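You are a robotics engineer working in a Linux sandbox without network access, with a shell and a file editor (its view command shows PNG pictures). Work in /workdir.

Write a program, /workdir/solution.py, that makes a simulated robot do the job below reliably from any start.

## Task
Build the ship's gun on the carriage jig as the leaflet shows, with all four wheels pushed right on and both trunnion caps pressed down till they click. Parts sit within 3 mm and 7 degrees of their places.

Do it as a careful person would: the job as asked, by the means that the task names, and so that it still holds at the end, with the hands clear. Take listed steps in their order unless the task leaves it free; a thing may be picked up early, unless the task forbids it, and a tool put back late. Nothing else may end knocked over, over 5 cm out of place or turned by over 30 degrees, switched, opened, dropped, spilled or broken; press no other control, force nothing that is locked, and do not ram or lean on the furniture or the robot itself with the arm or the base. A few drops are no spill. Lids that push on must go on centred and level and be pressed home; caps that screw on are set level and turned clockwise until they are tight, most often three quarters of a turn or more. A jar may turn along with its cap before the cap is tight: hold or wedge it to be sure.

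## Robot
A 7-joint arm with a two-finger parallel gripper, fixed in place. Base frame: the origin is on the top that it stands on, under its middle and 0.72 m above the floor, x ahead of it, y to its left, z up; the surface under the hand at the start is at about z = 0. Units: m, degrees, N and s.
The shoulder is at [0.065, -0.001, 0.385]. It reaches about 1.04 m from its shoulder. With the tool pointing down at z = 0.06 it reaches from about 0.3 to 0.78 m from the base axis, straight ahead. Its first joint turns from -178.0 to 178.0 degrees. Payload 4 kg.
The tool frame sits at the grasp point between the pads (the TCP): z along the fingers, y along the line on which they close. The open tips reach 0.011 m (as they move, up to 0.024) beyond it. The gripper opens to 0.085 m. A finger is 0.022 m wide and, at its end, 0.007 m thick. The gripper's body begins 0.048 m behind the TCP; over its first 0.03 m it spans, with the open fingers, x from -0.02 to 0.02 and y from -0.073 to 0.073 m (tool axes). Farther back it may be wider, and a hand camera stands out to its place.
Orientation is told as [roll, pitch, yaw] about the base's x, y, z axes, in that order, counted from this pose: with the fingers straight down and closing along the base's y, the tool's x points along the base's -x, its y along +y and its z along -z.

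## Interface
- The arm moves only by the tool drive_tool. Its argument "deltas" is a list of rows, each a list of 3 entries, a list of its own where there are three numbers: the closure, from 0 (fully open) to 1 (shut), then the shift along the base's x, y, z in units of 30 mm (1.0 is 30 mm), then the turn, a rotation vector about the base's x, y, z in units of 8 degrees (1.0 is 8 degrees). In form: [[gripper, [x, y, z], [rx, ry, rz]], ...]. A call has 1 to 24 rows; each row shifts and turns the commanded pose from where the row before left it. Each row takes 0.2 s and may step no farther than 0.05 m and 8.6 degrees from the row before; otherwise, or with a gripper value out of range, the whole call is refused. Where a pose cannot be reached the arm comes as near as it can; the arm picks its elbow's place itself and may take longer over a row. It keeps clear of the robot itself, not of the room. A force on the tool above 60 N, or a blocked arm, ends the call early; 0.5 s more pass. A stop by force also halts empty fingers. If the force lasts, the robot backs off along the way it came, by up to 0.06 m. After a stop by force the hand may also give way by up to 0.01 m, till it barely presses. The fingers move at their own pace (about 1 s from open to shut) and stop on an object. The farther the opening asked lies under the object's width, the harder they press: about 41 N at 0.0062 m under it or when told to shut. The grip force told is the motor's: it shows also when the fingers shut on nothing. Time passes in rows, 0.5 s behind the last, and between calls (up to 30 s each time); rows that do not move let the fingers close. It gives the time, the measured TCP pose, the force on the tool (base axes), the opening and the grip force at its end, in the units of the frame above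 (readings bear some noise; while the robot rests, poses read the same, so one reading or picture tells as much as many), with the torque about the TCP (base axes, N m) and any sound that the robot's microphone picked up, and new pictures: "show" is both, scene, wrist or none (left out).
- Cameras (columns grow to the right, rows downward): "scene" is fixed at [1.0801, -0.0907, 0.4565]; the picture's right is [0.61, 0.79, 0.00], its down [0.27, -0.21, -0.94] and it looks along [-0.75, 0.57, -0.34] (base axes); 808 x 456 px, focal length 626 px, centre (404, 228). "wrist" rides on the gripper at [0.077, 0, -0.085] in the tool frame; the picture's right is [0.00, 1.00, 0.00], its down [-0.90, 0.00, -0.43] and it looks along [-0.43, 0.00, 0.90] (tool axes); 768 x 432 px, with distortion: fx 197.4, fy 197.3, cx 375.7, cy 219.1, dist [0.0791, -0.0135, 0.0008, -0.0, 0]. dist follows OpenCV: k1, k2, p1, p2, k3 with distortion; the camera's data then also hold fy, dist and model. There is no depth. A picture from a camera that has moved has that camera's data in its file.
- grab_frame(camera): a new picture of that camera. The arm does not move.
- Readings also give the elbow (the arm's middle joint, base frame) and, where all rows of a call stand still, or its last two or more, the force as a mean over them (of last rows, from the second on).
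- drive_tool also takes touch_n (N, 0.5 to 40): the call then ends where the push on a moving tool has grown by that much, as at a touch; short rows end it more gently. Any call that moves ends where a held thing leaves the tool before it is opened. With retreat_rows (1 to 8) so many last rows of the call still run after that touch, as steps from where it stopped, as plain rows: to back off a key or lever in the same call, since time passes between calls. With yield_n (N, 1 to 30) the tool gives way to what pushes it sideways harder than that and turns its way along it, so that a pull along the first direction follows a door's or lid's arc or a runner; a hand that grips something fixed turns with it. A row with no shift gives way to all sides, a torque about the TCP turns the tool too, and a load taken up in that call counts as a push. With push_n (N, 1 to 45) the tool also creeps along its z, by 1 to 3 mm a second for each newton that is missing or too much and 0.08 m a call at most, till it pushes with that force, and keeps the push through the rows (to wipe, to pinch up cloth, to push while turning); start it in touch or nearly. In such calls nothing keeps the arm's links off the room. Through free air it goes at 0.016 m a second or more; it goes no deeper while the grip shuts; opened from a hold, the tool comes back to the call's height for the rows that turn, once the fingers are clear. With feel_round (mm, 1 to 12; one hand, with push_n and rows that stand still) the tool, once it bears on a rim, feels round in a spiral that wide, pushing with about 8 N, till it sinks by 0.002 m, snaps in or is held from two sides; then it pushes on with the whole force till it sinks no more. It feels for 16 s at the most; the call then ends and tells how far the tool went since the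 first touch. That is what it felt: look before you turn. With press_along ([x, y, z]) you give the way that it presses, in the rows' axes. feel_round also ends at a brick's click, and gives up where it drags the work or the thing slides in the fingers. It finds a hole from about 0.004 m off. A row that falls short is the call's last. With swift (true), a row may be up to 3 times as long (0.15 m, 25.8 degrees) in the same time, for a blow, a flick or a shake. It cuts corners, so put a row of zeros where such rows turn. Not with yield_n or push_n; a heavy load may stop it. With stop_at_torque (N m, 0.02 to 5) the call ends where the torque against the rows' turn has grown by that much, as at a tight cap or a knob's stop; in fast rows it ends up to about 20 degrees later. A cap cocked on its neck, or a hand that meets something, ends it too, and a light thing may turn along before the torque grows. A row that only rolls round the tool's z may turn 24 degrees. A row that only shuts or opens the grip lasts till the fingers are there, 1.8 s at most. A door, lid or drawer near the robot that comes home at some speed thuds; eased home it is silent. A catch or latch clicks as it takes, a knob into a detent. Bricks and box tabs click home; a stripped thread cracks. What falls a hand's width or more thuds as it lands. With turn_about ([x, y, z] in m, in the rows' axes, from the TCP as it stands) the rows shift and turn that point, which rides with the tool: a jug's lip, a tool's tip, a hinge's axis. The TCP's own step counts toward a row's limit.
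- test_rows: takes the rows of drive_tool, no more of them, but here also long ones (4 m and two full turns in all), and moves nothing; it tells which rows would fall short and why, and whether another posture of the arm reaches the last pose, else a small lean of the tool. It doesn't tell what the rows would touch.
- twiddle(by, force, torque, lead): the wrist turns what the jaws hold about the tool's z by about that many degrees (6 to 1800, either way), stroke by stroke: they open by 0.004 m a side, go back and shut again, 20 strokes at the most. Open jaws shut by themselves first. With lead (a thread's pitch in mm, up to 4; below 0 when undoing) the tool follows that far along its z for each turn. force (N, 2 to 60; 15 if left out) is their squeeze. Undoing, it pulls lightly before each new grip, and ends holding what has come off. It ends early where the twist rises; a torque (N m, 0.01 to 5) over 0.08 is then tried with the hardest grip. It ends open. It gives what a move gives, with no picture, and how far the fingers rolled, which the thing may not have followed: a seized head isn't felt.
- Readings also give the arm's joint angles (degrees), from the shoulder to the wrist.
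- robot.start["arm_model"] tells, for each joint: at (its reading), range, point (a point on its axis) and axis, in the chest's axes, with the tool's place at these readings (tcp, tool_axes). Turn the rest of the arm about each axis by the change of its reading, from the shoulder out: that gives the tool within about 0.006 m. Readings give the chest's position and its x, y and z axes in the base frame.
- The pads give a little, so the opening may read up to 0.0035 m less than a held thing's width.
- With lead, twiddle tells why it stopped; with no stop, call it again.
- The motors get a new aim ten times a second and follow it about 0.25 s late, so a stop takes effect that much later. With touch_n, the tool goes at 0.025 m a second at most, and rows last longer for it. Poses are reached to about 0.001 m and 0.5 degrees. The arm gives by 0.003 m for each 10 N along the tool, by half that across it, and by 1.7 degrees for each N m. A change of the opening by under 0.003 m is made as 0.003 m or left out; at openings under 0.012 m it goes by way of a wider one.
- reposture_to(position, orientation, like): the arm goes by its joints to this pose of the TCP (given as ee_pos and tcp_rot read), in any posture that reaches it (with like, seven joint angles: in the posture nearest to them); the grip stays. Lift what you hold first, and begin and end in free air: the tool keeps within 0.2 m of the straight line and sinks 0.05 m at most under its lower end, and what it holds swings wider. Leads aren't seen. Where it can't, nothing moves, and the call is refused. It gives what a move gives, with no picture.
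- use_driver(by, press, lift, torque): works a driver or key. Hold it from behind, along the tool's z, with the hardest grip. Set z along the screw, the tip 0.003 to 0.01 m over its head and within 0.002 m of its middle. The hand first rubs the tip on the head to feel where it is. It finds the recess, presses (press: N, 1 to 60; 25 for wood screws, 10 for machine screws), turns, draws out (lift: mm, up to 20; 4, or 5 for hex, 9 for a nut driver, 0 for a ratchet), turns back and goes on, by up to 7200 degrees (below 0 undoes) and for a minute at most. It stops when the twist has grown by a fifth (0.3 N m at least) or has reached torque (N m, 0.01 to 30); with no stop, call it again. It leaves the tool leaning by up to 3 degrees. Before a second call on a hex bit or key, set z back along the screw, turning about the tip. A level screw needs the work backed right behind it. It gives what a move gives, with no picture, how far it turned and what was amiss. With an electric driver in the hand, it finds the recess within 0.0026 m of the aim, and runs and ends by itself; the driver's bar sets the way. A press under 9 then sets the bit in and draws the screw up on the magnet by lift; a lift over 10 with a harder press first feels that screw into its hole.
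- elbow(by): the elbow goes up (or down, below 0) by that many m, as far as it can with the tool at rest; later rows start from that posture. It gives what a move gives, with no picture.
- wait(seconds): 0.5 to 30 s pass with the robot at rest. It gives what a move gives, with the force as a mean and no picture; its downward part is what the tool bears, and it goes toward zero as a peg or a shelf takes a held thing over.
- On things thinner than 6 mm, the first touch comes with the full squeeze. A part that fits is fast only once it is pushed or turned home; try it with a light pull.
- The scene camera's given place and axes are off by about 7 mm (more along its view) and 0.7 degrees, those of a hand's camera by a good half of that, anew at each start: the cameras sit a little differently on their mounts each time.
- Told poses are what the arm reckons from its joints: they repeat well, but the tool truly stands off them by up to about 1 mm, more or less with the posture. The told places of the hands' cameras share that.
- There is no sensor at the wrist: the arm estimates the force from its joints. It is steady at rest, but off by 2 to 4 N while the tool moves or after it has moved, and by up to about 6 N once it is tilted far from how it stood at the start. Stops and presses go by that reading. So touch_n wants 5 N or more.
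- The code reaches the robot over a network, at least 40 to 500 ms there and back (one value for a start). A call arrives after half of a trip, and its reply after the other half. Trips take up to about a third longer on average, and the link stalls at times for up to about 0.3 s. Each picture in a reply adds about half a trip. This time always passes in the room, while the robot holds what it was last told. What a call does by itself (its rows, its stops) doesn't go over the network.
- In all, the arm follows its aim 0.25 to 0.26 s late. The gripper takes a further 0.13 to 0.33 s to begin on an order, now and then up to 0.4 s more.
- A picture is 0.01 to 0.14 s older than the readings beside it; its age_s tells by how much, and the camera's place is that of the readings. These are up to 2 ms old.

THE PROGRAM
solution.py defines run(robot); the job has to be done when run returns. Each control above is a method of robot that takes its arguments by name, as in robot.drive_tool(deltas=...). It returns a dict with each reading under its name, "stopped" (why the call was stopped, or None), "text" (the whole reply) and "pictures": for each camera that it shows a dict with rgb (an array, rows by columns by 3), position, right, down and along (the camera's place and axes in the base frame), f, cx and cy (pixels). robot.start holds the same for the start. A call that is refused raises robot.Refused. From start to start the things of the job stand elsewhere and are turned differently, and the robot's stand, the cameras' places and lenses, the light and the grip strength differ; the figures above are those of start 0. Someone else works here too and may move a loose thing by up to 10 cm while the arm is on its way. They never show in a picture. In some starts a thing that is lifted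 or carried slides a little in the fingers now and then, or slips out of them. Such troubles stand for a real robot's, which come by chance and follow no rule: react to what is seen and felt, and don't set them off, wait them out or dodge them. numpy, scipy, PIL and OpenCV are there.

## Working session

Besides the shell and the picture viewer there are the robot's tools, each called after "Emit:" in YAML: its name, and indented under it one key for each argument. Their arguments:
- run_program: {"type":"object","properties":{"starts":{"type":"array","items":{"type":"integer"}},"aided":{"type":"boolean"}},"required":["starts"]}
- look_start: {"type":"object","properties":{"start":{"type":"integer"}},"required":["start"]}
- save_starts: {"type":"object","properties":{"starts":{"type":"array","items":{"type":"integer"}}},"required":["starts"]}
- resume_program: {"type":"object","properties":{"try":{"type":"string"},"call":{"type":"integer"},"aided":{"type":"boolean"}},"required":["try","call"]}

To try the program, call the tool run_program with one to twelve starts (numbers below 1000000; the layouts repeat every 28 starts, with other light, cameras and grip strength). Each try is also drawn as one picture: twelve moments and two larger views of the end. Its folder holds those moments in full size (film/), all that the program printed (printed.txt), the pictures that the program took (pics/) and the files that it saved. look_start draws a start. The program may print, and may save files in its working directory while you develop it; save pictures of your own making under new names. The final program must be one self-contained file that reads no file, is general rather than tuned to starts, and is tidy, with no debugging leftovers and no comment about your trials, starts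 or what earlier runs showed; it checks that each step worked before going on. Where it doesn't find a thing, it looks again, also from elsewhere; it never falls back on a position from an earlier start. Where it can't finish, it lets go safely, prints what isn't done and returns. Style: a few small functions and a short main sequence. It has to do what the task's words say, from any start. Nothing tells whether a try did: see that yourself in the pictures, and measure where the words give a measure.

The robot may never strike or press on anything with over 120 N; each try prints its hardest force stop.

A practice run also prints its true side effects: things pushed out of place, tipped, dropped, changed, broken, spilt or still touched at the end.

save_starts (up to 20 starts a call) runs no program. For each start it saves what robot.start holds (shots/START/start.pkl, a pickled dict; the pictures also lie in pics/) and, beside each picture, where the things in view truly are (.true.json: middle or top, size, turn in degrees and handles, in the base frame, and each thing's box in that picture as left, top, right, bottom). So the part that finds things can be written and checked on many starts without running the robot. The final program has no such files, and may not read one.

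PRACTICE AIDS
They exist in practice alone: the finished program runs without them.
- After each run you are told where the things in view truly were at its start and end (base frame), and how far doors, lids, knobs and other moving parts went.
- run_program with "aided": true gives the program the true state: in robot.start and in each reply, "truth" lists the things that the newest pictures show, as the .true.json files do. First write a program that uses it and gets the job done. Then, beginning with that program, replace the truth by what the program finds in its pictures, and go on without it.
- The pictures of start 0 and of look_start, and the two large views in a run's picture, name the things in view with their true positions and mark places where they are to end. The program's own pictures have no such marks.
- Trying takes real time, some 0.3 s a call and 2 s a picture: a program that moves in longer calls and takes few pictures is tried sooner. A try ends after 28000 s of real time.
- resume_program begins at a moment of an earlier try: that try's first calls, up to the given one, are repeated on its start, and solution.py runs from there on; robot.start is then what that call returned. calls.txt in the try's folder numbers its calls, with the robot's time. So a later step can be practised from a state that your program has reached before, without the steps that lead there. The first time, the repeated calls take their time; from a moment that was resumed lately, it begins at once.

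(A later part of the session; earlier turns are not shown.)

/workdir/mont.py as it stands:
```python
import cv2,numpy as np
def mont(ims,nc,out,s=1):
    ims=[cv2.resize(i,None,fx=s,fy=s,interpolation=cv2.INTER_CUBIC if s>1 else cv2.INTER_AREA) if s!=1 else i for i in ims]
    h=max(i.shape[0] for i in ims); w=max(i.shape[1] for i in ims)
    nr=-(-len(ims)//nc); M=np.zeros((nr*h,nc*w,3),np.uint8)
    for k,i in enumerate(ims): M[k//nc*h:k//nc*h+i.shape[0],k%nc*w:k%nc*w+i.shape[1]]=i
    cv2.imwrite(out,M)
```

Emit:
run_program:
  starts: [1,2,3,5,9,10,14,15,17,19]
  aided: true

```text
start 1: the program ran to its end; ended at 771 s after 456 calls; force stops 0; side effects: none; picture: runs/025_start1/film.png
truly, at the start (base frame, m): axletree middle [0.391, 0.503, 0.019], turned -40.0 degrees; carriage cheek middle [0.18, 0.234, 0.036], turned 90.0 degrees; axletree middle [0.299, 0.277, 0.019], turned -155.0 degrees; carriage cheek middle [0.235, 0.234, 0.036], turned 90.0 degrees; carriage wheel middle [0.31, 0.613, 0.024], turned -84.0 degrees; carriage wheel middle [0.292, 0.709, 0.024], turned -23.0 degrees; carriage wheel middle [0.424, 0.615, 0.024], turned -64.0 degrees; carriage wheel middle [0.385, 0.652, 0.024], turned 90.0 degrees; quoin middle [0.402, 0.38, 0.021], turned 40.0 degrees; gun barrel middle [0.21, 0.674, 0.028], turned 90.0 degrees; trunnion cap middle [0.33, 0.725, 0.021], turned 90.0 degrees; trunnion cap middle [0.385, 0.725, 0.021], turned 90.0 degrees; gun carriage board middle [0.29, 0.45, 0.014], turned 90.0 degrees
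truly, at the end (base frame, m): axletree middle [0.255, 0.406, 0.044], turned -90.0 degrees; carriage cheek middle [0.275, 0.449, 0.071], turned 90.0 degrees; axletree middle [0.255, 0.494, 0.044], turned 90.0 degrees; carriage cheek middle [0.235, 0.449, 0.071], turned 90.0 degrees; carriage wheel middle [0.29, 0.494, 0.044], turned 90.0 degrees; carriage wheel middle [0.22, 0.494, 0.043], turned -90.0 degrees; carriage wheel middle [0.22, 0.406, 0.043], turned -90.0 degrees; carriage wheel middle [0.29, 0.406, 0.044], turned -90.0 degrees; quoin middle [0.255, 0.401, 0.06], turned 90.0 degrees; gun barrel middle [0.256, 0.48, 0.087], turned 90.0 degrees; trunnion cap middle [0.276, 0.486, 0.096], turned 90.0 degrees; trunnion cap middle [0.235, 0.486, 0.096], turned -90.0 degrees; carriage jig middle [0.255, 0.45, 0.027], turned 90.0 degrees; gun carriage board middle [0.29, 0.45, 0.014], turned 90.0 degrees; gun carriage leaflet middle [-0.034, 0.551, 0.133], turned 91.0 degrees
the axletree is not where it was
The gun is built.
real 960 cpu 122 calls 456 pics 142

start 2: the program ran to its end; ended at 715 s after 488 calls; force stops 0; side effects: none; picture: runs/025_start2/film.png
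truly, at the start (base frame, m): axletree middle [0.478, 0.535, 0.007], turned 17.0 degrees; carriage cheek middle [0.18, 0.234, 0.036], turned 90.0 degrees; axletree middle [0.424, 0.409, 0.019], turned -44.0 degrees; carriage cheek middle [0.235, 0.234, 0.036], turned 90.0 degrees; carriage wheel middle [0.33, 0.59, 0.024], turned 90.0 degrees; carriage wheel middle [0.293, 0.662, 0.024], turned 85.0 degrees; carriage wheel middle [0.385, 0.59, 0.024], turned 90.0 degrees; carriage wheel middle [0.441, 0.7, 0.024], turned -60.0 degrees; quoin middle [0.387, 0.174, 0.021], turned 67.0 degrees; gun barrel middle [0.21, 0.673, 0.028], turned 90.0 degrees; trunnion cap middle [0.33, 0.725, 0.021], turned 90.0 degrees; trunnion cap middle [0.385, 0.725, 0.021], turned 90.0 degrees; gun carriage leaflet middle [-0.026, 0.496, 0.133], turned 93.0 degrees; carriage jig middle [0.255, 0.45, 0.027], turned 90.0 degrees; gun carriage board middle [0.29, 0.45, 0.014], turned 90.0 degrees
truly, at the end (base frame, m): axletree middle [0.255, 0.406, 0.044], turned -90.0 degrees; carriage cheek middle [0.276, 0.45, 0.071], turned 90.0 degrees; axletree middle [0.255, 0.494, 0.044], turned -90.0 degrees; carriage cheek middle [0.235, 0.45, 0.071], turned 90.0 degrees; carriage wheel middle [0.29, 0.406, 0.044], turned 90.0 degrees; carriage wheel middle [0.29, 0.494, 0.044], turned -90.0 degrees; carriage wheel middle [0.22, 0.495, 0.044], turned 90.0 degrees; carriage wheel middle [0.22, 0.407, 0.043], turned -90.0 degrees; quoin middle [0.255, 0.401, 0.06], turned 90.0 degrees; gun barrel middle [0.255, 0.48, 0.087], turned 90.0 degrees; trunnion cap middle [0.276, 0.487, 0.096], turned 90.0 degrees; trunnion cap middle [0.235, 0.487, 0.096], turned -90.0 degrees; carriage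 jig middle [0.255, 0.45, 0.027], turned 90.0 degrees; gun carriage board middle [0.29, 0.45, 0.014], turned 90.0 degrees; gun carriage leaflet middle [-0.026, 0.496, 0.133], turned 93.0 degrees
The gun is built.
real 928 cpu 120 calls 488 pics 145

start 3: the program ran to its end; ended at 676 s after 455 calls; force stops 0; side effects: none; picture: runs/025_start3/film.png
truly, at the start (base frame, m): axletree middle [0.454, 0.089, 0.015], turned 178.0 degrees; carriage cheek middle [0.23, 0.234, 0.036], turned 90.0 degrees; axletree middle [0.425, 0.409, 0.019], turned 19.0 degrees; carriage cheek middle [0.285, 0.234, 0.036], turned 90.0 degrees; carriage wheel middle [0.38, 0.59, 0.024], turned 90.0 degrees; carriage wheel middle [0.38, 0.652, 0.024], turned 90.0 degrees; carriage wheel middle [0.435, 0.59, 0.024], turned 90.0 degrees; carriage wheel middle [0.482, 0.701, 0.024], turned 158.0 degrees; quoin middle [0.501, 0.216, 0.021], turned -99.0 degrees; gun barrel middle [0.26, 0.673, 0.028], turned 90.0 degrees; trunnion cap middle [0.38, 0.725, 0.021], turned 90.0 degrees; trunnion cap middle [0.435, 0.725, 0.021], turned 90.0 degrees; gun carriage leaflet middle [0.045, 0.453, 0.133], turned 88.0 degrees; carriage jig middle [0.305, 0.45, 0.027], turned 90.0 degrees; gun carriage board middle [0.34, 0.45, 0.014], turned 90.0 degrees
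truly, at the end (base frame, m): axletree middle [0.305, 0.406, 0.044], turned -90.0 degrees; carriage cheek middle [0.285, 0.45, 0.071], turned 90.0 degrees; axletree middle [0.305, 0.494, 0.044], turned -90.0 degrees; carriage cheek middle [0.326, 0.449, 0.071], turned 90.0 degrees; carriage wheel middle [0.34, 0.406, 0.043], turned 90.0 degrees; carriage wheel middle [0.34, 0.494, 0.043], turned -90.0 degrees; carriage wheel middle [0.27, 0.494, 0.043], turned 90.0 degrees; carriage wheel middle [0.27, 0.406, 0.043], turned 90.0 degrees; quoin middle [0.305, 0.401, 0.06], turned 90.0 degrees; gun barrel middle [0.305, 0.48, 0.087], turned 89.0 degrees; trunnion cap middle [0.326, 0.486, 0.096], turned -91.0 degrees; trunnion cap middle [0.285, 0.487, 0.096], turned -90.0 degrees; carriage jig middle [0.305, 0.45, 0.027], turned 90.0 degrees; gun carriage board middle [0.34, 0.45, 0.014], turned 90.0 degrees; gun carriage leaflet middle [0.045, 0.453, 0.133], turned 88.0 degrees
the trunnion cap is not where it was
The gun is built.
real 881 cpu 124 calls 455 pics 144

start 5: the program ran to its end; ended at 666 s after 450 calls; force stops 0; side effects: none; picture: runs/025_start5/film.png
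truly, at the start (base frame, m): axletree middle [0.44, 0.412, 0.019], turned -129.0 degrees; carriage cheek middle [0.23, 0.184, 0.036], turned 90.0 degrees; axletree middle [0.492, 0.141, 0.019], turned 36.0 degrees; carriage cheek middle [0.285, 0.184, 0.036], turned 90.0 degrees; carriage wheel middle [0.38, 0.54, 0.024], turned 90.0 degrees; carriage wheel middle [0.349, 0.612, 0.024], turned 122.0 degrees; carriage wheel middle [0.435, 0.54, 0.024], turned 90.0 degrees; carriage wheel middle [0.492, 0.636, 0.024], turned 29.0 degrees; quoin middle [0.445, 0.053, 0.016], turned 56.0 degrees; gun barrel middle [0.224, 0.594, 0.023], turned 128.0 degrees; trunnion cap middle [0.38, 0.675, 0.021], turned 90.0 degrees; trunnion cap middle [0.435, 0.675, 0.021], turned 90.0 degrees; carriage jig middle [0.305, 0.4, 0.027], turned 90.0 degrees; gun carriage board middle [0.34, 0.4, 0.014], turned 90.0 degrees; gun carriage leaflet middle [0.012, 0.515, 0.133], turned 95.0 degrees
truly, at the end (base frame, m): axletree middle [0.306, 0.36, 0.044], turned -89.0 degrees; carriage cheek middle [0.326, 0.403, 0.071], turned 90.0 degrees; axletree middle [0.305, 0.448, 0.044], turned 90.0 degrees; carriage cheek middle [0.285, 0.403, 0.071], turned 90.0 degrees; carriage wheel middle [0.34, 0.448, 0.043], turned 90.0 degrees; carriage wheel middle [0.27, 0.447, 0.043], turned 90.0 degrees; carriage wheel middle [0.341, 0.36, 0.044], turned -89.0 degrees; carriage wheel middle [0.271, 0.359, 0.043], turned -89.0 degrees; quoin middle [0.306, 0.354, 0.06], turned 91.0 degrees; gun barrel middle [0.305, 0.434, 0.087], turned 91.0 degrees; trunnion cap middle [0.326, 0.44, 0.096], turned -90.0 degrees; trunnion cap middle [0.285, 0.44, 0.096], turned -90.0 degrees; carriage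 jig middle [0.305, 0.403, 0.027], turned 90.0 degrees; gun carriage board middle [0.34, 0.401, 0.014], turned 90.0 degrees; gun carriage leaflet middle [0.012, 0.515, 0.133], turned 95.0 degrees
The gun is built.
real 916 cpu 115 calls 450 pics 133

start 9: the program ran to its end; ended at 729 s after 506 calls; force stops 0; side effects: none; picture: runs/025_start9/film.png
truly, at the start (base frame, m): axletree middle [0.468, 0.599, 0.017], turned -37.0 degrees; carriage cheek middle [0.616, 0.33, 0.036], turned 180.0 degrees; axletree middle [0.54, 0.452, 0.019], turned 94.0 degrees; carriage cheek middle [0.616, 0.385, 0.036], turned 180.0 degrees; carriage wheel middle [0.26, 0.48, 0.024], turned 180.0 degrees; carriage wheel middle [0.154, 0.446, 0.024], turned 163.0 degrees; carriage wheel middle [0.26, 0.535, 0.024], turned 180.0 degrees; carriage wheel middle [0.198, 0.535, 0.024], turned 180.0 degrees; quoin middle [0.628, 0.594, 0.021], turned -107.0 degrees; gun barrel middle [0.417, 0.311, 0.022], turned -179.0 degrees; trunnion cap middle [0.125, 0.48, 0.021], turned 180.0 degrees; trunnion cap middle [0.125, 0.535, 0.021], turned 180.0 degrees; gun carriage leaflet middle [0.47, 0.116, 0.133], turned -177.0 degrees
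truly, at the end (base frame, m): axletree middle [0.445, 0.406, 0.044], turned 0.0 degrees; carriage cheek middle [0.402, 0.426, 0.071], turned 180.0 degrees; axletree middle [0.357, 0.405, 0.044], turned -180.0 degrees; carriage cheek middle [0.402, 0.385, 0.071], turned 180.0 degrees; carriage wheel middle [0.444, 0.441, 0.043], turned -180.0 degrees; carriage wheel middle [0.356, 0.441, 0.043], turned -180.0 degrees; carriage wheel middle [0.445, 0.37, 0.044], turned 0.0 degrees; carriage wheel middle [0.357, 0.37, 0.043], turned -180.0 degrees; quoin middle [0.45, 0.406, 0.06], turned -180.0 degrees; gun barrel middle [0.371, 0.407, 0.087], turned 179.0 degrees; trunnion cap middle [0.365, 0.426, 0.096], turned 180.0 degrees; trunnion cap middle [0.365, 0.385, 0.096], turned 180.0 degrees; carriage jig middle [0.4, 0.405, 0.027], turned -180.0 degrees; gun carriage board middle [0.4, 0.44, 0.014], turned -180.0 degrees; gun carriage leaflet middle [0.47, 0.116, 0.133], turned -177.0 degrees
the wheel slipped out of the fingers
the barrel slipped out of the fingers
The gun is built.
real 981 cpu 128 calls 506 pics 156

start 10: the program ran to its end; ended at 658 s after 420 calls; force stops 0; side effects: none; picture: runs/025_start10/film.png
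truly, at the start (base frame, m): axletree middle [0.244, 0.292, 0.019], turned 162.0 degrees; carriage cheek middle [0.13, 0.234, 0.036], turned 90.0 degrees; axletree middle [0.399, 0.47, 0.019], turned 16.0 degrees; carriage cheek middle [0.185, 0.234, 0.036], turned 90.0 degrees; carriage wheel middle [0.28, 0.59, 0.024], turned 90.0 degrees; carriage wheel middle [0.251, 0.663, 0.024], turned -150.0 degrees; carriage wheel middle [0.421, 0.63, 0.015], turned 145.0 degrees; carriage wheel middle [0.374, 0.69, 0.024], turned -109.0 degrees; quoin middle [0.391, 0.192, 0.021], turned -31.0 degrees; gun barrel middle [0.098, 0.613, 0.022], turned -94.0 degrees; trunnion cap middle [0.28, 0.725, 0.021], turned 90.0 degrees; trunnion cap middle [0.335, 0.725, 0.021], turned 90.0 degrees; carriage jig middle [0.205, 0.45, 0.027], turned 90.0 degrees; gun carriage board middle [0.24, 0.45, 0.014], turned 90.0 degrees; gun carriage leaflet middle [-0.078, 0.451, 0.133], turned 86.0 degrees
truly, at the end (base frame, m): axletree middle [0.205, 0.494, 0.044], turned 90.0 degrees; carriage cheek middle [0.225, 0.449, 0.071], turned 90.0 degrees; axletree middle [0.205, 0.406, 0.044], turned -90.0 degrees; carriage cheek middle [0.185, 0.449, 0.071], turned 90.0 degrees; carriage wheel middle [0.24, 0.494, 0.043], turned 90.0 degrees; carriage wheel middle [0.24, 0.406, 0.043], turned 90.0 degrees; carriage wheel middle [0.17, 0.494, 0.043], turned 90.0 degrees; carriage wheel middle [0.17, 0.406, 0.044], turned -90.0 degrees; quoin middle [0.205, 0.401, 0.06], turned 90.0 degrees; gun barrel middle [0.205, 0.48, 0.087], turned 90.0 degrees; trunnion cap middle [0.225, 0.486, 0.096], turned -90.0 degrees; trunnion cap middle [0.185, 0.486, 0.096], turned -90.0 degrees; carriage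 jig middle [0.205, 0.45, 0.027], turned 90.0 degrees; gun carriage board middle [0.24, 0.45, 0.014], turned 90.0 degrees; gun carriage leaflet middle [-0.078, 0.451, 0.133], turned 86.0 degrees
The gun is built.
real 860 cpu 114 calls 420 pics 130

start 14: the program ran to its end; ended at 1026 s after 605 calls; force stops 0; side effects: none; picture: runs/025_start14/film.png
truly, at the start (base frame, m): axletree middle [0.299, 0.062, 0.016], turned 166.0 degrees; carriage cheek middle [0.18, 0.184, 0.036], turned 90.0 degrees; axletree middle [0.385, 0.085, 0.019], turned -15.0 degrees; carriage cheek middle [0.235, 0.184, 0.036], turned 90.0 degrees; carriage wheel middle [0.33, 0.54, 0.024], turned 90.0 degrees; carriage wheel middle [0.33, 0.602, 0.024], turned 90.0 degrees; carriage wheel middle [0.385, 0.54, 0.024], turned 90.0 degrees; carriage wheel middle [0.404, 0.618, 0.024], turned -108.0 degrees; quoin middle [0.461, 0.273, 0.019], turned -2.0 degrees; gun barrel middle [0.21, 0.623, 0.028], turned 90.0 degrees; trunnion cap middle [0.33, 0.675, 0.021], turned 90.0 degrees; trunnion cap middle [0.385, 0.675, 0.021], turned 90.0 degrees; gun carriage leaflet middle [-0.028, 0.469, 0.133], turned 89.0 degrees; carriage jig middle [0.255, 0.4, 0.027], turned 90.0 degrees; gun carriage board middle [0.29, 0.4, 0.014], turned 90.0 degrees
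truly, at the end (base frame, m): axletree middle [0.254, 0.356, 0.045], turned 90.0 degrees; carriage cheek middle [0.432, 0.39, 0.014], turned 154.0 degrees; axletree middle [0.255, 0.444, 0.044], turned -90.0 degrees; carriage cheek middle [0.171, 0.392, 0.014], turned 128.0 degrees; carriage wheel middle [0.327, 0.444, 0.014], turned 105.0 degrees; carriage wheel middle [0.187, 0.441, 0.019], turned 106.0 degrees; carriage wheel middle [0.322, 0.349, 0.014], turned -103.0 degrees; carriage wheel middle [0.211, 0.356, 0.042], turned -91.0 degrees; quoin middle [0.272, 0.25, 0.02], turned -86.0 degrees; gun barrel middle [0.328, 0.399, 0.027], turned 118.0 degrees; trunnion cap middle [0.168, 0.437, 0.014], turned 128.0 degrees; trunnion cap middle [0.388, 0.383, 0.014], turned -26.0 degrees; gun carriage board middle [0.29, 0.4, 0.014], turned 90.0 degrees; carriage jig middle [0.255, 0.4, 0.027], turned 90.0 degrees; gun carriage leaflet middle [-0.028, 0.469, 0.133], turned 89.0 degrees
the right trunnion cap is not in its place
the right trunnion cap is not in its place
the fingers missed the trunnion cap
the fingers missed the trunnion cap
the jig is not where it was
the jig is not where it was
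the jig is not where it was
the right trunnion cap could not be fitted
Not fitted: right trunnion cap
real 1215 cpu 195 calls 605 pics 204

start 15: the program ran to its end; ended at 613 s after 368 calls; force stops 0; side effects: none; picture: runs/025_start15/film.png
truly, at the start (base frame, m): axletree middle [0.754, -0.274, 0.017], turned 19.0 degrees; carriage cheek middle [0.598, -0.273, 0.036], turned 135.0 degrees; axletree middle [0.624, -0.002, 0.019], turned 15.0 degrees; carriage cheek middle [0.637, -0.234, 0.036], turned 135.0 degrees; carriage wheel middle [0.453, 0.085, 0.024], turned 135.0 degrees; carriage wheel middle [0.409, 0.129, 0.024], turned 135.0 degrees; carriage wheel middle [0.569, 0.16, 0.015], turned 144.0 degrees; carriage wheel middle [0.445, 0.238, 0.024], turned 9.0 degrees; quoin middle [0.742, -0.054, 0.021], turned 55.0 degrees; gun barrel middle [0.366, 0.005, 0.025], turned -151.0 degrees; trunnion cap middle [0.357, 0.18, 0.021], turned 135.0 degrees; trunnion cap middle [0.396, 0.219, 0.021], turned 135.0 degrees; gun carriage leaflet middle [0.299, -0.282, 0.133], turned 124.0 degrees; carriage jig middle [0.499, -0.067, 0.027], turned 135.0 degrees
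truly, at the end (base frame, m): axletree middle [0.53, -0.098, 0.044], turned 135.0 degrees; carriage cheek middle [0.486, -0.082, 0.071], turned 135.0 degrees; axletree middle [0.468, -0.036, 0.044], turned 135.0 degrees; carriage cheek middle [0.514, -0.054, 0.071], turned 135.0 degrees; carriage wheel middle [0.555, -0.074, 0.043], turned 135.0 degrees; carriage wheel middle [0.505, -0.123, 0.043], turned -45.0 degrees; carriage wheel middle [0.443, -0.061, 0.043], turned -45.0 degrees; carriage wheel middle [0.493, -0.011, 0.043], turned 135.0 degrees; quoin middle [0.533, -0.102, 0.06], turned 135.0 degrees; gun barrel middle [0.479, -0.047, 0.087], turned 134.0 degrees; trunnion cap middle [0.489, -0.027, 0.096], turned 135.0 degrees; trunnion cap middle [0.459, -0.056, 0.096], turned 135.0 degrees; carriage jig middle [0.499, -0.067, 0.027], turned 135.0 degrees; gun carriage board middle [0.523, -0.042, 0.014], turned 135.0 degrees; gun carriage leaflet middle [0.299, -0.282, 0.133], turned 124.0 degrees
The gun is built.
real 808 cpu 117 calls 368 pics 116

start 17: the program ran to its end; ended at 638 s after 431 calls; force stops 0; side effects: none; picture: runs/025_start17/film.png
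truly, at the start (base frame, m): axletree middle [0.344, 0.582, 0.019], turned 6.0 degrees; carriage cheek middle [0.616, 0.33, 0.036], turned 180.0 degrees; axletree middle [0.493, 0.598, 0.019], turned 91.0 degrees; carriage cheek middle [0.616, 0.385, 0.036], turned 180.0 degrees; carriage wheel middle [0.26, 0.48, 0.024], turned -180.0 degrees; carriage wheel middle [0.198, 0.48, 0.024], turned -180.0 degrees; carriage wheel middle [0.247, 0.558, 0.024], turned -97.0 degrees; carriage wheel middle [0.167, 0.567, 0.024], turned 68.0 degrees; quoin middle [0.693, 0.426, 0.021], turned 157.0 degrees; gun barrel middle [0.142, 0.335, 0.022], turned -86.0 degrees; trunnion cap middle [0.125, 0.48, 0.021], turned 180.0 degrees; trunnion cap middle [0.125, 0.535, 0.021], turned 180.0 degrees; carriage jig middle [0.4, 0.405, 0.027], turned 180.0 degrees; gun carriage leaflet middle [0.429, 0.117, 0.133], turned 175.0 degrees; gun carriage board middle [0.4, 0.44, 0.014], turned 180.0 degrees
truly, at the end (base frame, m): axletree middle [0.356, 0.405, 0.044], turned 0.0 degrees; carriage cheek middle [0.402, 0.385, 0.071], turned 180.0 degrees; axletree middle [0.444, 0.405, 0.044], turned 180.0 degrees; carriage cheek middle [0.402, 0.426, 0.071], turned 180.0 degrees; carriage wheel middle [0.444, 0.44, 0.043], turned 180.0 degrees; carriage wheel middle [0.356, 0.37, 0.043], turned 180.0 degrees; carriage wheel middle [0.444, 0.37, 0.043], turned -180.0 degrees; carriage wheel middle [0.356, 0.44, 0.043], turned 0.0 degrees; quoin middle [0.45, 0.406, 0.06], turned -180.0 degrees; gun barrel middle [0.371, 0.406, 0.087], turned 180.0 degrees; trunnion cap middle [0.365, 0.385, 0.096], turned -180.0 degrees; trunnion cap middle [0.365, 0.426, 0.096], turned 180.0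 degrees; carriage jig middle [0.4, 0.405, 0.027], turned 180.0 degrees; gun carriage board middle [0.4, 0.44, 0.014], turned 180.0 degrees; gun carriage leaflet middle [0.429, 0.117, 0.133], turned 175.0 degrees
the quoin is not where it was
The gun is built.
real 846 cpu 116 calls 431 pics 130

start 19: the program ran to its end; ended at 729 s after 472 calls; force stops 0; side effects: none; picture: runs/025_start19/film.png
truly, at the start (base frame, m): axletree middle [0.489, 0.532, 0.019], turned 21.0 degrees; carriage cheek middle [0.23, 0.184, 0.036], turned 90.0 degrees; axletree middle [0.433, 0.162, 0.019], turned 73.0 degrees; carriage cheek middle [0.285, 0.184, 0.036], turned 90.0 degrees; carriage wheel middle [0.38, 0.54, 0.024], turned 90.0 degrees; carriage wheel middle [0.336, 0.626, 0.024], turned -129.0 degrees; carriage wheel middle [0.435, 0.54, 0.024], turned 90.0 degrees; carriage wheel middle [0.471, 0.629, 0.024], turned 129.0 degrees; quoin middle [0.39, 0.036, 0.011], turned -171.0 degrees; gun barrel middle [0.26, 0.623, 0.028], turned 90.0 degrees; trunnion cap middle [0.38, 0.675, 0.021], turned 90.0 degrees; trunnion cap middle [0.435, 0.675, 0.021], turned 90.0 degrees; gun carriage leaflet middle [0.047, 0.465, 0.133], turned 87.0 degrees; carriage jig middle [0.305, 0.4, 0.027], turned 90.0 degrees; gun carriage board middle [0.34, 0.4, 0.014], turned 90.0 degrees
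truly, at the end (base frame, m): axletree middle [0.305, 0.444, 0.044], turned -90.0 degrees; carriage cheek middle [0.325, 0.4, 0.071], turned 90.0 degrees; axletree middle [0.305, 0.356, 0.044], turned 90.0 degrees; carriage cheek middle [0.285, 0.4, 0.071], turned 90.0 degrees; carriage wheel middle [0.34, 0.356, 0.044], turned 90.0 degrees; carriage wheel middle [0.34, 0.444, 0.043], turned -90.0 degrees; carriage wheel middle [0.27, 0.357, 0.044], turned 90.0 degrees; carriage wheel middle [0.27, 0.445, 0.043], turned 90.0 degrees; quoin middle [0.306, 0.351, 0.06], turned 90.0 degrees; gun barrel middle [0.305, 0.43, 0.087], turned 90.0 degrees; trunnion cap middle [0.325, 0.437, 0.096], turned -90.0 degrees; trunnion cap middle [0.285, 0.437, 0.096], turned -90.0 degrees; carriage jig middle [0.305, 0.4, 0.027], turned 90.0 degrees; gun carriage board middle [0.34, 0.4, 0.014], turned 90.0 degrees; gun carriage leaflet middle [0.047, 0.465, 0.133], turned 87.0 degrees
The gun is built.
real 959 cpu 122 calls 472 pics 142
```

```bash
cd /workdir; wc -l src/*.py dbg.py lg.py; ls runs | tail -15; grep -v "seated 0.00" runs/025_start14/x_notes.txt | tail -80 | cut -c1-260
```

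```text
  237 src/a_geom.py
  242 src/b_hand.py
  124 src/bb_kinds.py
  202 src/c_view.py
  335 src/d_fit.py
  367 src/e_bench.py
  149 src/f_plan.py
  291 src/g_job.py
   74 dbg.py
   39 lg.py
 2060 total
021_start4
021_start6
022_start17
023_start2
024_start10
025_start1
025_start10
025_start14
025_start15
025_start17
025_start19
025_start2
025_start3
025_start5
025_start9
318 p101   stays [-0.0  0.0 -0.0] 0.62
320 p101   at [ 0.1 -0.3  1.1] [-0.3 -2.9  8.8]
320 p101   at [ 0.1 -0.3  1.1] [-0.3 -2.9  8.8]
326 p103   jig [ 0.1 -0.1 -0.0] 0.57 1
326 p103   check left trunnion cap [ 0.1  0.3  1.7 -0.1  0.0 -0.3] apart 1.78 seated 0.36 free 0.43
329 p104   stays [-0.0  0.2 -0.3] 0.56
331 p104   press 3 [0.7 0.3 1.2] [-1.3 -2.4  9.1]
332 p104 HEARD 'snap'
332 p104   press 5 [0.4 0.5 0.2] [-1.0 -1.9 10.0]
333 p104 regrip trunnion cap 2.88 [ -3.2   0.0 -27.7   0.0   8.0   0.0] 23 23
344 p108 picked trunnion cap [-0.0 -0.3  0.2 -0.4 -0.3  0.0] 8.80 32.60
347 p109   slid [-0.0  0.0 -0.1  0.0 -0.1 -0.0] 0.75 wide [-0.5  0.1  0.6  0.1 -1.0 -0.1] 0.73 TRUE [ 0.1 -0.2 -0.2 -0.1]
354 p111 plan right trunnion cap 2.91 [  0.0  -5.0 -23.8   0.0   0.0 -90.0] 48 48
365 p115 picked trunnion cap [ 0.1 -0.8 -0.4 -0.3  0.0  0.0] 33.90 33.00
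368 p116   slid [ 0.0 -0.0 -0.0  0.1 -0.1 -0.1] 0.82 wide [ 0.1 -0.0 -0.2  0.4 -0.2 -0.2] 0.82 TRUE [ 0.2  0.0 -0.0 -0.2]
368 p116   stays [-0.1  0.0  0.0] 0.64
370 p117   slid [ 0.0  0.0 -0.0  0.1 -0.1 -0.1] 0.81 wide [ 0.4  0.1 -0.5  0.3 -0.3 -0.2] 0.82 TRUE [ 0.3  0.3 -0.1 -0.2]
370 p117   stays [-0.1  0.1  0.1] 0.63
377 p117   at [ 0.5 -0.6  2.6] [ 0.6 -3.6 11.3]
377 p117   at [ 0.5 -0.6  2.6] [ 0.6 -3.6 11.3]
378 p117   at [ 1.1 -1.0  2.4] [ 0.1 -3.0 10.0]
378 p117   at [ 1.1 -1.0  2.4] [ 0.1 -3.0 10.0]
378 p117   at [ 1.1 -1.0  2.4] [ 0.1 -3.0 10.0]
378 p117   at [ 1.1 -1.0  2.4] [ 0.1 -3.0 10.0]
384 p119   jig [0.1 0.1 0.1] 0.62 1
386 p120   slid [ 0.1  0.1  1.5 -0.1  0.2  0.2] 0.81 wide [ 0.9  0.1  0.4 -0.2  0.7  0.3] 0.83 TRUE [ 0.0  0.2  1.2 -0.4]
386 p120   stays [ 0.0 -0.1  0.1] 0.62
388 p121   slid [ 0.1  0.1 -0.1 -0.0  0.1  0.0] 0.81 wide [ 0.7  0.1 -0.9 -0.0  0.4  0.1] 0.81 TRUE [ 0.1 -0.6  0.1 -0.1]
388 p121   stays [ 0.0 -0.1  0.1] 0.63
391 p121   at [ 1.0 -0.9  1.3] [ 0.5 -3.2  8.7]
391 p121   at [ 1.0 -0.9  1.3] [ 0.5 -3.2  8.7]
392 p121 HEARD 'snap'
397 p123   jig [-0.3  0.6  0.5] 0.40 1
397 p123   check right trunnion cap [ 2.1 -1.7  1.2  9.1  1.4 -0.8] apart 4.44 seated 0.12 free 0.65
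397 p123 PRINT the right trunnion cap is not in its place
418 p133   jig [ 0.1 -0.0  0.0] 0.41 1
418 p133   check front right wheel [ 0.5 -1.1 -0.6 -0.4  0.0  0.3] apart 1.48 seated 0.34 free 0.80
418 p133   check rear right wheel [-0.4 -0.1 -0.7 -0.4  0.0 -0.8] apart 0.86 seated 0.70 free 0.82
418 p133   check front left wheel [ 0.9 -0.9 -0.2 -0.3  0.0  0.4] apart 1.41 seated 0.21 free 0.78
418 p133   check rear left wheel [ 0.3 -0.1 -0.3 -0.1  0.0 -1.1] apart 0.66 seated 0.57 free 0.66
418 p133 ['jig', 'cheek*', 'cheek*', 'barrel*', 'quoin*', 'trunnion cap', 'trunnion cap*', 'axletree*', 'axletree*', 'wheel*', 'wheel*', 'wheel*', 'wheel*']
418 p133 plan right trunnion cap 2.96 [  0.0  -5.0 -23.8   0.0   0.0 -90.0] 48 48
430 p137 picked trunnion cap [ 0.1  0.1 -0.2  0.0 -0.3  0.3] 33.90 32.60
433 p138   slid [ 0.0  0.1  0.0  0.0  1.0 -0.0] 0.82 wide [ 0.2  0.1 -0.2  0.1  2.6 -0.1] 0.84 TRUE [-0.1  0.0  0.4  1.6]
433 p138   stays [ 0.1 -0.7 -0.5] 0.29
435 p139   slid [ 0.0  0.0 -0.0  0.0  0.7 -0.0] 0.83 wide [ 0.3  0.0 -0.4  0.1  1.7 -0.0] 0.83 TRUE [-0.3 -0.3  0.1  1.0]
435 p139   stays [-0.1 -0.8 -0.5] 0.32
440 p139   at [ 0.2 -2.4  0.5] [ 1.4 -0.5  6.2]
440 p139   at [ 0.2 -2.4  0.5] [ 1.4 -0.5  6.2]
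446 p141   jig [ 0.1 -0.4 -0.5] 0.40 1
446 p141   check right trunnion cap [-0.4 -2.4  0.5 10.1 -0.1  0.4] apart 4.32 seated 0.15 free 0.74
446 p141 PRINT the right trunnion cap is not in its place
467 p151   jig [ 0.1 -0.1 -0.0] 0.40 1
467 p151   check front right wheel [-0.0  0.1 -0.6 -0.1  0.0 -0.2] apart 0.68 seated 0.80 free 0.82
467 p151   check rear right wheel [-0.1 -0.0 -0.8 -0.4  0.0 -0.4] apart 0.82 seated 0.76 free 0.83
467 p151   check front left wheel [ 0.5  0.3 -0.1 -0.1  0.0 -0.0] apart 0.64 seated 0.56 free 0.85
467 p151   check rear left wheel [ 0.2  0.0 -0.2 -0.1  0.0 -0.4] apart 0.36 seated 0.52 free 0.54
467 p151 ['jig', 'cheek*', 'cheek*', 'barrel*', 'quoin*', 'trunnion cap', 'trunnion cap*', 'axletree*', 'axletree*', 'wheel*', 'wheel*', 'wheel*', 'wheel*']
467 p151 regrip trunnion cap 7.34 [ -0.0  22.4  -8.4  42.9 -42.9  82.4] 48 48
479 p154 PRINT the fingers missed the trunnion cap
501 p164   jig [-0.1 -0.0 -0.0] 0.38 5
501 p164   check front right wheel [-0.1  0.1 -0.5 -0.2  0.0 -0.3] apart 0.51 seated 0.80 free 0.82
501 p164   check rear right wheel [-0.2  0.0 -0.7 -0.5  0.0 -0.6] apart 0.78 seated 0.74 free 0.82
501 p164   check front left wheel [ 0.6  0.4 -0.3 -0.2  0.0 -0.2] apart 0.85 seated 0.43 free 0.85
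501 p164   check rear left wheel [ 0.3  0.0 -0.2 -0.2  0.0 -0.1] apart 0.35 seated 0.54 free 0.61
501 p164 ['jig', 'cheek*', 'cheek*', 'barrel*', 'quoin*', 'trunnion cap', 'trunnion cap*', 'axletree*', 'axletree*', 'wheel*', 'wheel*', 'wheel*', 'wheel*']
501 p164 regrip trunnion cap 7.56 [ -0.0  22.4  -8.4  42.9 -42.9  82.4] 48 48
513 p168 picked trunnion cap [-0.2  0.1 -0.2  0.1 -0.1  0.1] 33.90 32.90
516 p169   slid [ 0.3 -0.0 -0.7 -0.0 -0.5  0.0] 0.03 wide [ 1.5 -1.2  3.4  0.8 13.6 -0.7] 0.40 TRUE [  2.3   0.6   1.6 -21.7]
523 p171 regrip trunnion cap 9.69 [ -0.0  22.4  -8.4  42.9 -42.9  82.4] 48 48
538 p174 PRINT the fingers missed the trunnion cap
560 p184   jig [ 4.6 11.8  5.6] 0.05 5
560 p184 PRINT the jig is not where it was
582 p194   jig [ 0.1  0.7 -0.2] 0.04 5
582 p194 PRINT the jig is not where it was
604 p204   jig [ 0.1  0.6 -0.2] 0.05 5
604 p204 PRINT the jig is not where it was
604 p204 PRINT the right trunnion cap could not be fitted
605 p204 PRINT Not fitted: right trunnion cap
605 p204 PRINT real 1215 cpu 195 calls 605 pics 204
```

```bash
cd /workdir; cat src/g_job.py
```

```text
# ---------------------------------------------------------------- handling parts

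def top_of(part):
    return np.r_[part.middle[:2], apply(part.pose, part.kind.shape.hull)[:, 2].max()]


def confirm(bench, part, views, afresh=False):
    """Fits a loose part to close views. It must be where the plan had it."""
    planned = Part(part.kind, part.pose)
    if not bench.recheck(part, views, afresh):
        raise Mishap(f"the {part.kind.name} is not where it was")
    if apart(planned, part) > 4:
        raise Replan()
    part.pose = planned.pose @ nudge(difference(part.kind, planned.pose, part.pose))


def pick_up(bench, part, plan):
    arm, grip = bench.arm, plan.grip
    part.pose = part.pose @ plan.twin
    views = bench.look_at(top_of(part), lean_and_spin(part.pose @ grip.tool)[1])
    confirm(bench, part, views, afresh=True)
    arm.open_to(plan.open_before)
    bench.travel(part.pose @ grip.tool @ shift(z=-APPROACH))
    last, others = bench.snap(), bench.others(part)
    if in_sight(part, [last], others) and support(part, [last], others) < FOUND / 2:
        confirm(bench, part, [last])
    confirm(bench, part, views + [last])
    tool = part.pose @ grip.tool
    arm.settle(tool @ shift(z=-14), 0.9, tool[:3, 2])
    arm.move(tool, 3, touch_n=8)
    if offset(arm.pose, tool)[2] > 2.5:
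        raise Mishap(f"the fingers met something above the {part.kind.name}")
    arm.settle(tool, 0.6, tool[:3, 1])
    arm.open_to(0)
    if not -4 < arm.gap - grip.width < 2.5:
        arm.open_to(plan.open_before)
        raise Mishap(f"the fingers missed the {part.kind.name}")
    error = offset(tool, bench.snap().tool)
    bench.held = part, Grip(grip.tool @ nudge(error * [1, 0, 1, 0, 1, 0]), grip.width, 0, grip.firm)
    note("picked", part.kind.name, error, arm.gap, arm.reply["gripper_force"])
    arm.move(shift(*plan.out) @ arm.aim, 10)
    bench.check_hold()


def sight(bench):
    """Looks at where the held part sits in the fingers, as it may have slid. Returns the view."""
    part, grip = bench.held
    view = bench.snap()
    bench.check_hold()
    part.pose, others = view.tool @ inv(grip.tool), bench.others(part)
    if in_sight(part, [view], others):
        pads = view.tool @ shift(z=tip(grip.width) - 4)
        downhill = pads @ turn(Y, np.degrees(np.arctan2(-pads[2, 0], -pads[2, 2])))
        slides = [refit(Part(part.kind, shift(*slide * downhill[:3, 2]) @ part.pose), [view], others,
                        (0.2, 0.3, 2, 0.4, 1, 0.4), downhill, (3, 2)) for slide in (0, 3, 6, 9)]
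        slid, score = max(slides, key=lambda found: found[1] - 0.01 * apart(part, found[0]))
        turned, turned_score = refit(part, [view], others, (2, 1, 2, 1, 12, 1), pads, (9, 6, 3, 2))
        note("  slid", in_hand(view, part, slid), score, "wide", in_hand(view, part, turned), turned_score, "TRUE", true_in_hand(view, part))
        part.pose = turned.pose if turned_score > max(1.5 * score, FOUND) else slid.pose
        grip.tool = inv(part.pose) @ view.tool
    return view


def insert(bench, seat, twin):
    """Slides the held part into a seat on the jig. Where it catches, it is wiggled in."""
    arm, (part, grip) = bench.arm, bench.held
    entry, clicks = part.kind.entry, arm.clicks

    def tool(height, aside=(0, 0, 0)):
        return bench.jig.pose @ shift(*seat.way * height + aside) @ seat.pose @ twin @ grip.tool

    def way():
        return bench.jig.pose[:3, :3] @ seat.way

    def height():
        bench.check_hold()
        note("  at", apply(inv(bench.jig.pose), (arm.pose @ inv(grip.tool))[:3, 3]) - seat.pose[:3, 3], arm.force)
        return (arm.pose - tool(0))[:3, 3] @ way()

    def is_home():
        return height() < (2.3 if seat.kind is CAPS else 1.2) or arm.clicks > clicks

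    def offered_up():
        bench.travel(tool(entry + 18))
        if bench.jig_stays(sight(bench)):
            arm.move(tool(entry + 4), 8)
            return bench.jig_stays(sight(bench))
        return False

    def wiggle(radius):
        before = height()
        level = max(before - 5, -4)
        arm.follow([tool(level, radius * turn(Z, yaw)[:3, 0]) for yaw in range(0, 720, 60)] + [tool(level)])
        if not is_home() and height() < before - 0.7:
            wiggle(radius)

    for radius in (1.1, 1.5, 2, 2.5):
        if offered_up():
            arm.settle(tool(entry + 1.5), 0.45, way())
            arm.move(tool(-3), 1.5, touch_n=14)
            if seat.kind is WHEELS:
                bench.locate_jig([bench.snap()])
            elif not is_home():
                wiggle(radius)
            if is_home():
                return
            arm.move(shift(*way() * (entry + 18 - height())) @ arm.aim, 8)
        arm.move(shift(z=50) @ arm.aim, 20)
        bench.locate_jig(bench.look_at(bench.jig.middle + 70 * Z))
    raise Mishap(f"the {seat.name} did not go in")


def let_go(bench, gap):
    arm, (part, grip) = bench.arm, bench.held
    part.pose, bench.held = arm.pose @ inv(grip.tool), None
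    arm.open_to(gap)
    arm.move(arm.aim @ shift(z=-APPROACH), 12)


def set_down(bench, goal, gap):
    """Puts the held part on the board, and looks at how it has come to lie."""
    part, grip = bench.held
    bench.travel(shift(z=20) @ goal @ grip.tool)
    sight(bench)
    bench.arm.move(shift(z=-5) @ goal @ grip.tool, 1.5, touch_n=6)
    bench.check_hold()
    let_go(bench, gap)
    part.pose = goal
    if not bench.recheck(part, bench.look_at(top_of(part))):
        raise Mishap(f"the {part.kind.name} did not stay as it was put down")


def drag(bench, part, tool, way):
    """Draws a part along under the shut finger tips, and looks at how it has come to lie."""
    arm = bench.arm
    note("drag", part.kind.name, part.middle, way, lean_and_spin(tool))
    arm.open_to(0)
    bench.travel(shift(z=20) @ tool)
    arm.move(shift(z=-8) @ tool, 1.5, touch_n=6)
    arm.move(shift(z=-1.5) @ arm.aim)
    note("  on top", (arm.pose - tool)[:3, 3], arm.force)
    arm.move(shift(*way) @ arm.aim, 4)
    note("  dragged", (arm.pose - tool)[:3, 3], arm.force)
    arm.move(shift(z=25) @ arm.aim, 8)
    part.pose = shift(*way) @ part.pose
    if not bench.recheck(part, bench.look_at(top_of(part)), afresh=True):
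        raise Mishap(f"the {part.kind.name} did not follow the fingers")


def press_cap(bench, cap):
    """Presses a cap down with the shut finger tips, harder and harder, till it clicks."""
    arm, clicks = bench.arm, bench.arm.clicks
    arm.open_to(0)
    crest = apply(cap.pose, [0, -np.sign(cap.seat.pose[1, 3]), CAP.high[2]])
    spin = lean_and_spin(arm.aim)[1]
    tool = min((shift(*crest) @ turn(Z, spin + extra) @ DOWN @ shift(z=-tip(0))
                for extra in (0, 90, -90, 180)), key=arm.kinematics.strain)
    bench.travel(shift(z=15) @ tool)
    if not bench.jig_stays(bench.snap()):
        raise Mishap("the jig is not where it was")
    arm.settle(shift(z=4) @ tool, 0.6)
    free = arm.force
    for depth in range(3, 22, 2):
        arm.move(shift(z=-depth) @ tool, 1.5)
        note("  press", depth, (arm.pose - tool)[:3, 3], arm.force - free)
        if arm.clicks > clicks or norm(arm.force - free) > 46:
            break
    arm.move(shift(z=25) @ tool, 5)
    if arm.clicks == clicks:
        cap.seat = None
        raise Mishap("the trunnion cap did not click")
    bench.clicked.add(cap.seat)


# ---------------------------------------------------------------- the job

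def move_aside(bench, parts):
    """Moves the first of the parts that can be taken to a free spot, or else drags it into the open."""
    for part in parts:
        plan = plan_regrip(bench, part)
        if plan:
            note("regrip", part.kind.name, plan.cost, offset(DOWN, plan.grip.tool), plan.open_before, plan.open_after)
            pick_up(bench, part, plan)
            set_down(bench, plan.goal, plan.open_after)
            return
        confirm(bench, part, bench.look_at(top_of(part)), afresh=True)
        plan = plan_drag(bench, part)
        if plan:
            drag(bench, part, *plan)
            return
    raise Mishap(f"there is no way to take the {parts[0].kind.name}")


def fit_part(bench, seat):
    """Fits a loose part into a seat, or else moves what stands in the way of that."""
    jig, kind, arm = bench.jig, seat.kind, bench.arm
    loose = [part for part in bench.parts if part.seat is None and part is not jig]
    fitting = [part for part in loose if part.kind is kind]
    strays = [part for part in loose if bench.is_on_jig(part)]
    if not fitting:
        raise Mishap(f"no {kind.name} is in sight")
    way = jig.pose[:3, :3] @ seat.way * (kind.entry + 18)
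    goals = [jig.pose @ seat.pose @ twin for twin in kind.twins]
    plans = [(plan_move(bench, part, goals, way, True), part) for part in fitting if strays in ([], [part])]
    plan, part = min(plans, key=lambda p: p[0].cost if p[0] else np.inf, default=(None, None))
    if plan is None:
        neighbours = [other for other in loose
                      if any(0 < norm(other.middle - part.middle) < 90 for part in fitting)]
        move_aside(bench, strays + fitting + neighbours)
        return
    note("plan", seat.name, plan.cost, offset(DOWN, plan.grip.tool), plan.open_before, plan.open_after)
    twin, clicks = inv(jig.pose @ seat.pose) @ plan.goal, arm.clicks
    pick_up(bench, part, plan)
    insert(bench, seat, twin)
    let_go(bench, plan.open_after)
    part.seat, part.pose = seat, jig.pose @ seat.pose
    if arm.clicks > clicks:
        bench.clicked.add(seat)
    views = bench.look_at(top_of(part))
    bench.locate_jig(views, part)
    if not bench.recheck(part, views) or part.seat is None:
        raise Mishap(f"the {seat.name} is not in its place")


def inspect(bench):
    """Checks the whole gun from both sides. A part that is out of place loses its seat."""
    views = bench.look_round(bench.jig.middle + 50 * Z)
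    bench.locate_jig(views)
    for part in [part for part in bench.parts if part.seat and in_sight(part, views, bench.others(part))]:
        if not bench.is_built_in(part):
            bench.recheck(part, views)
        elif not bench.sits(part, views):
            name, part.seat = part.seat.name, None
            raise Unfinished(f"the {name} has shifted, and is locked in by other parts")


def clear_hand(bench):
    """Puts down what the hand holds, and lifts it clear."""
    arm = bench.arm
    try:
        if bench.held:
            set_down(bench, *plan_release(bench))
    except Mishap as mishap:
        print(mishap)
    if bench.held:
        arm.move(shift(z=-arm.aim[2, 3]) @ arm.aim, 3, touch_n=6)
        let_go(bench, min(arm.gap + 12, FULL_GAP))
    arm.move(arm.aim @ shift(z=-15), 8)
    arm.move(shift(z=max(0, 170 - arm.aim[2, 3])) @ arm.aim, 15)


def build(bench):
    """Fills the seats in their order, and takes stock after each mishap."""
    tries, shaken = dict.fromkeys(SEATS, 0), False
    while bench.seats_to_do():
        seat = bench.seats_to_do()[0]
        tries[seat] += 1
        if tries[seat] > 12:
            raise Unfinished(f"the {seat.name} could not be fitted")
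        try:
            if shaken or bench.lacks(JIGS):
                clear_hand(bench)
                bench.take_stock()
                note([part.kind.name + ("*" if part.seat else "") for part in bench.parts])
                shaken = False
            elif bench.in_seat(seat):
                press_cap(bench, bench.in_seat(seat))
            else:
                fit_part(bench, seat)
            if not bench.seats_to_do():
                inspect(bench)
        except Replan:
            note("replan")
        except Mishap as mishap:
            print(mishap)
            shaken = True


def run(robot):
    bench = Bench(robot)
    try:
        bench.survey()
        note([part.kind.name + ("*" if part.seat else "") for part in bench.parts])
        build(bench)
    except (Mishap, Unfinished, robot.Refused) as trouble:
        print(trouble)
    clear_hand(bench)
    missing = [seat.name for seat in bench.seats_to_do()]
    print("Not fitted: " + ", ".join(missing) if missing else "The gun is built.")
```

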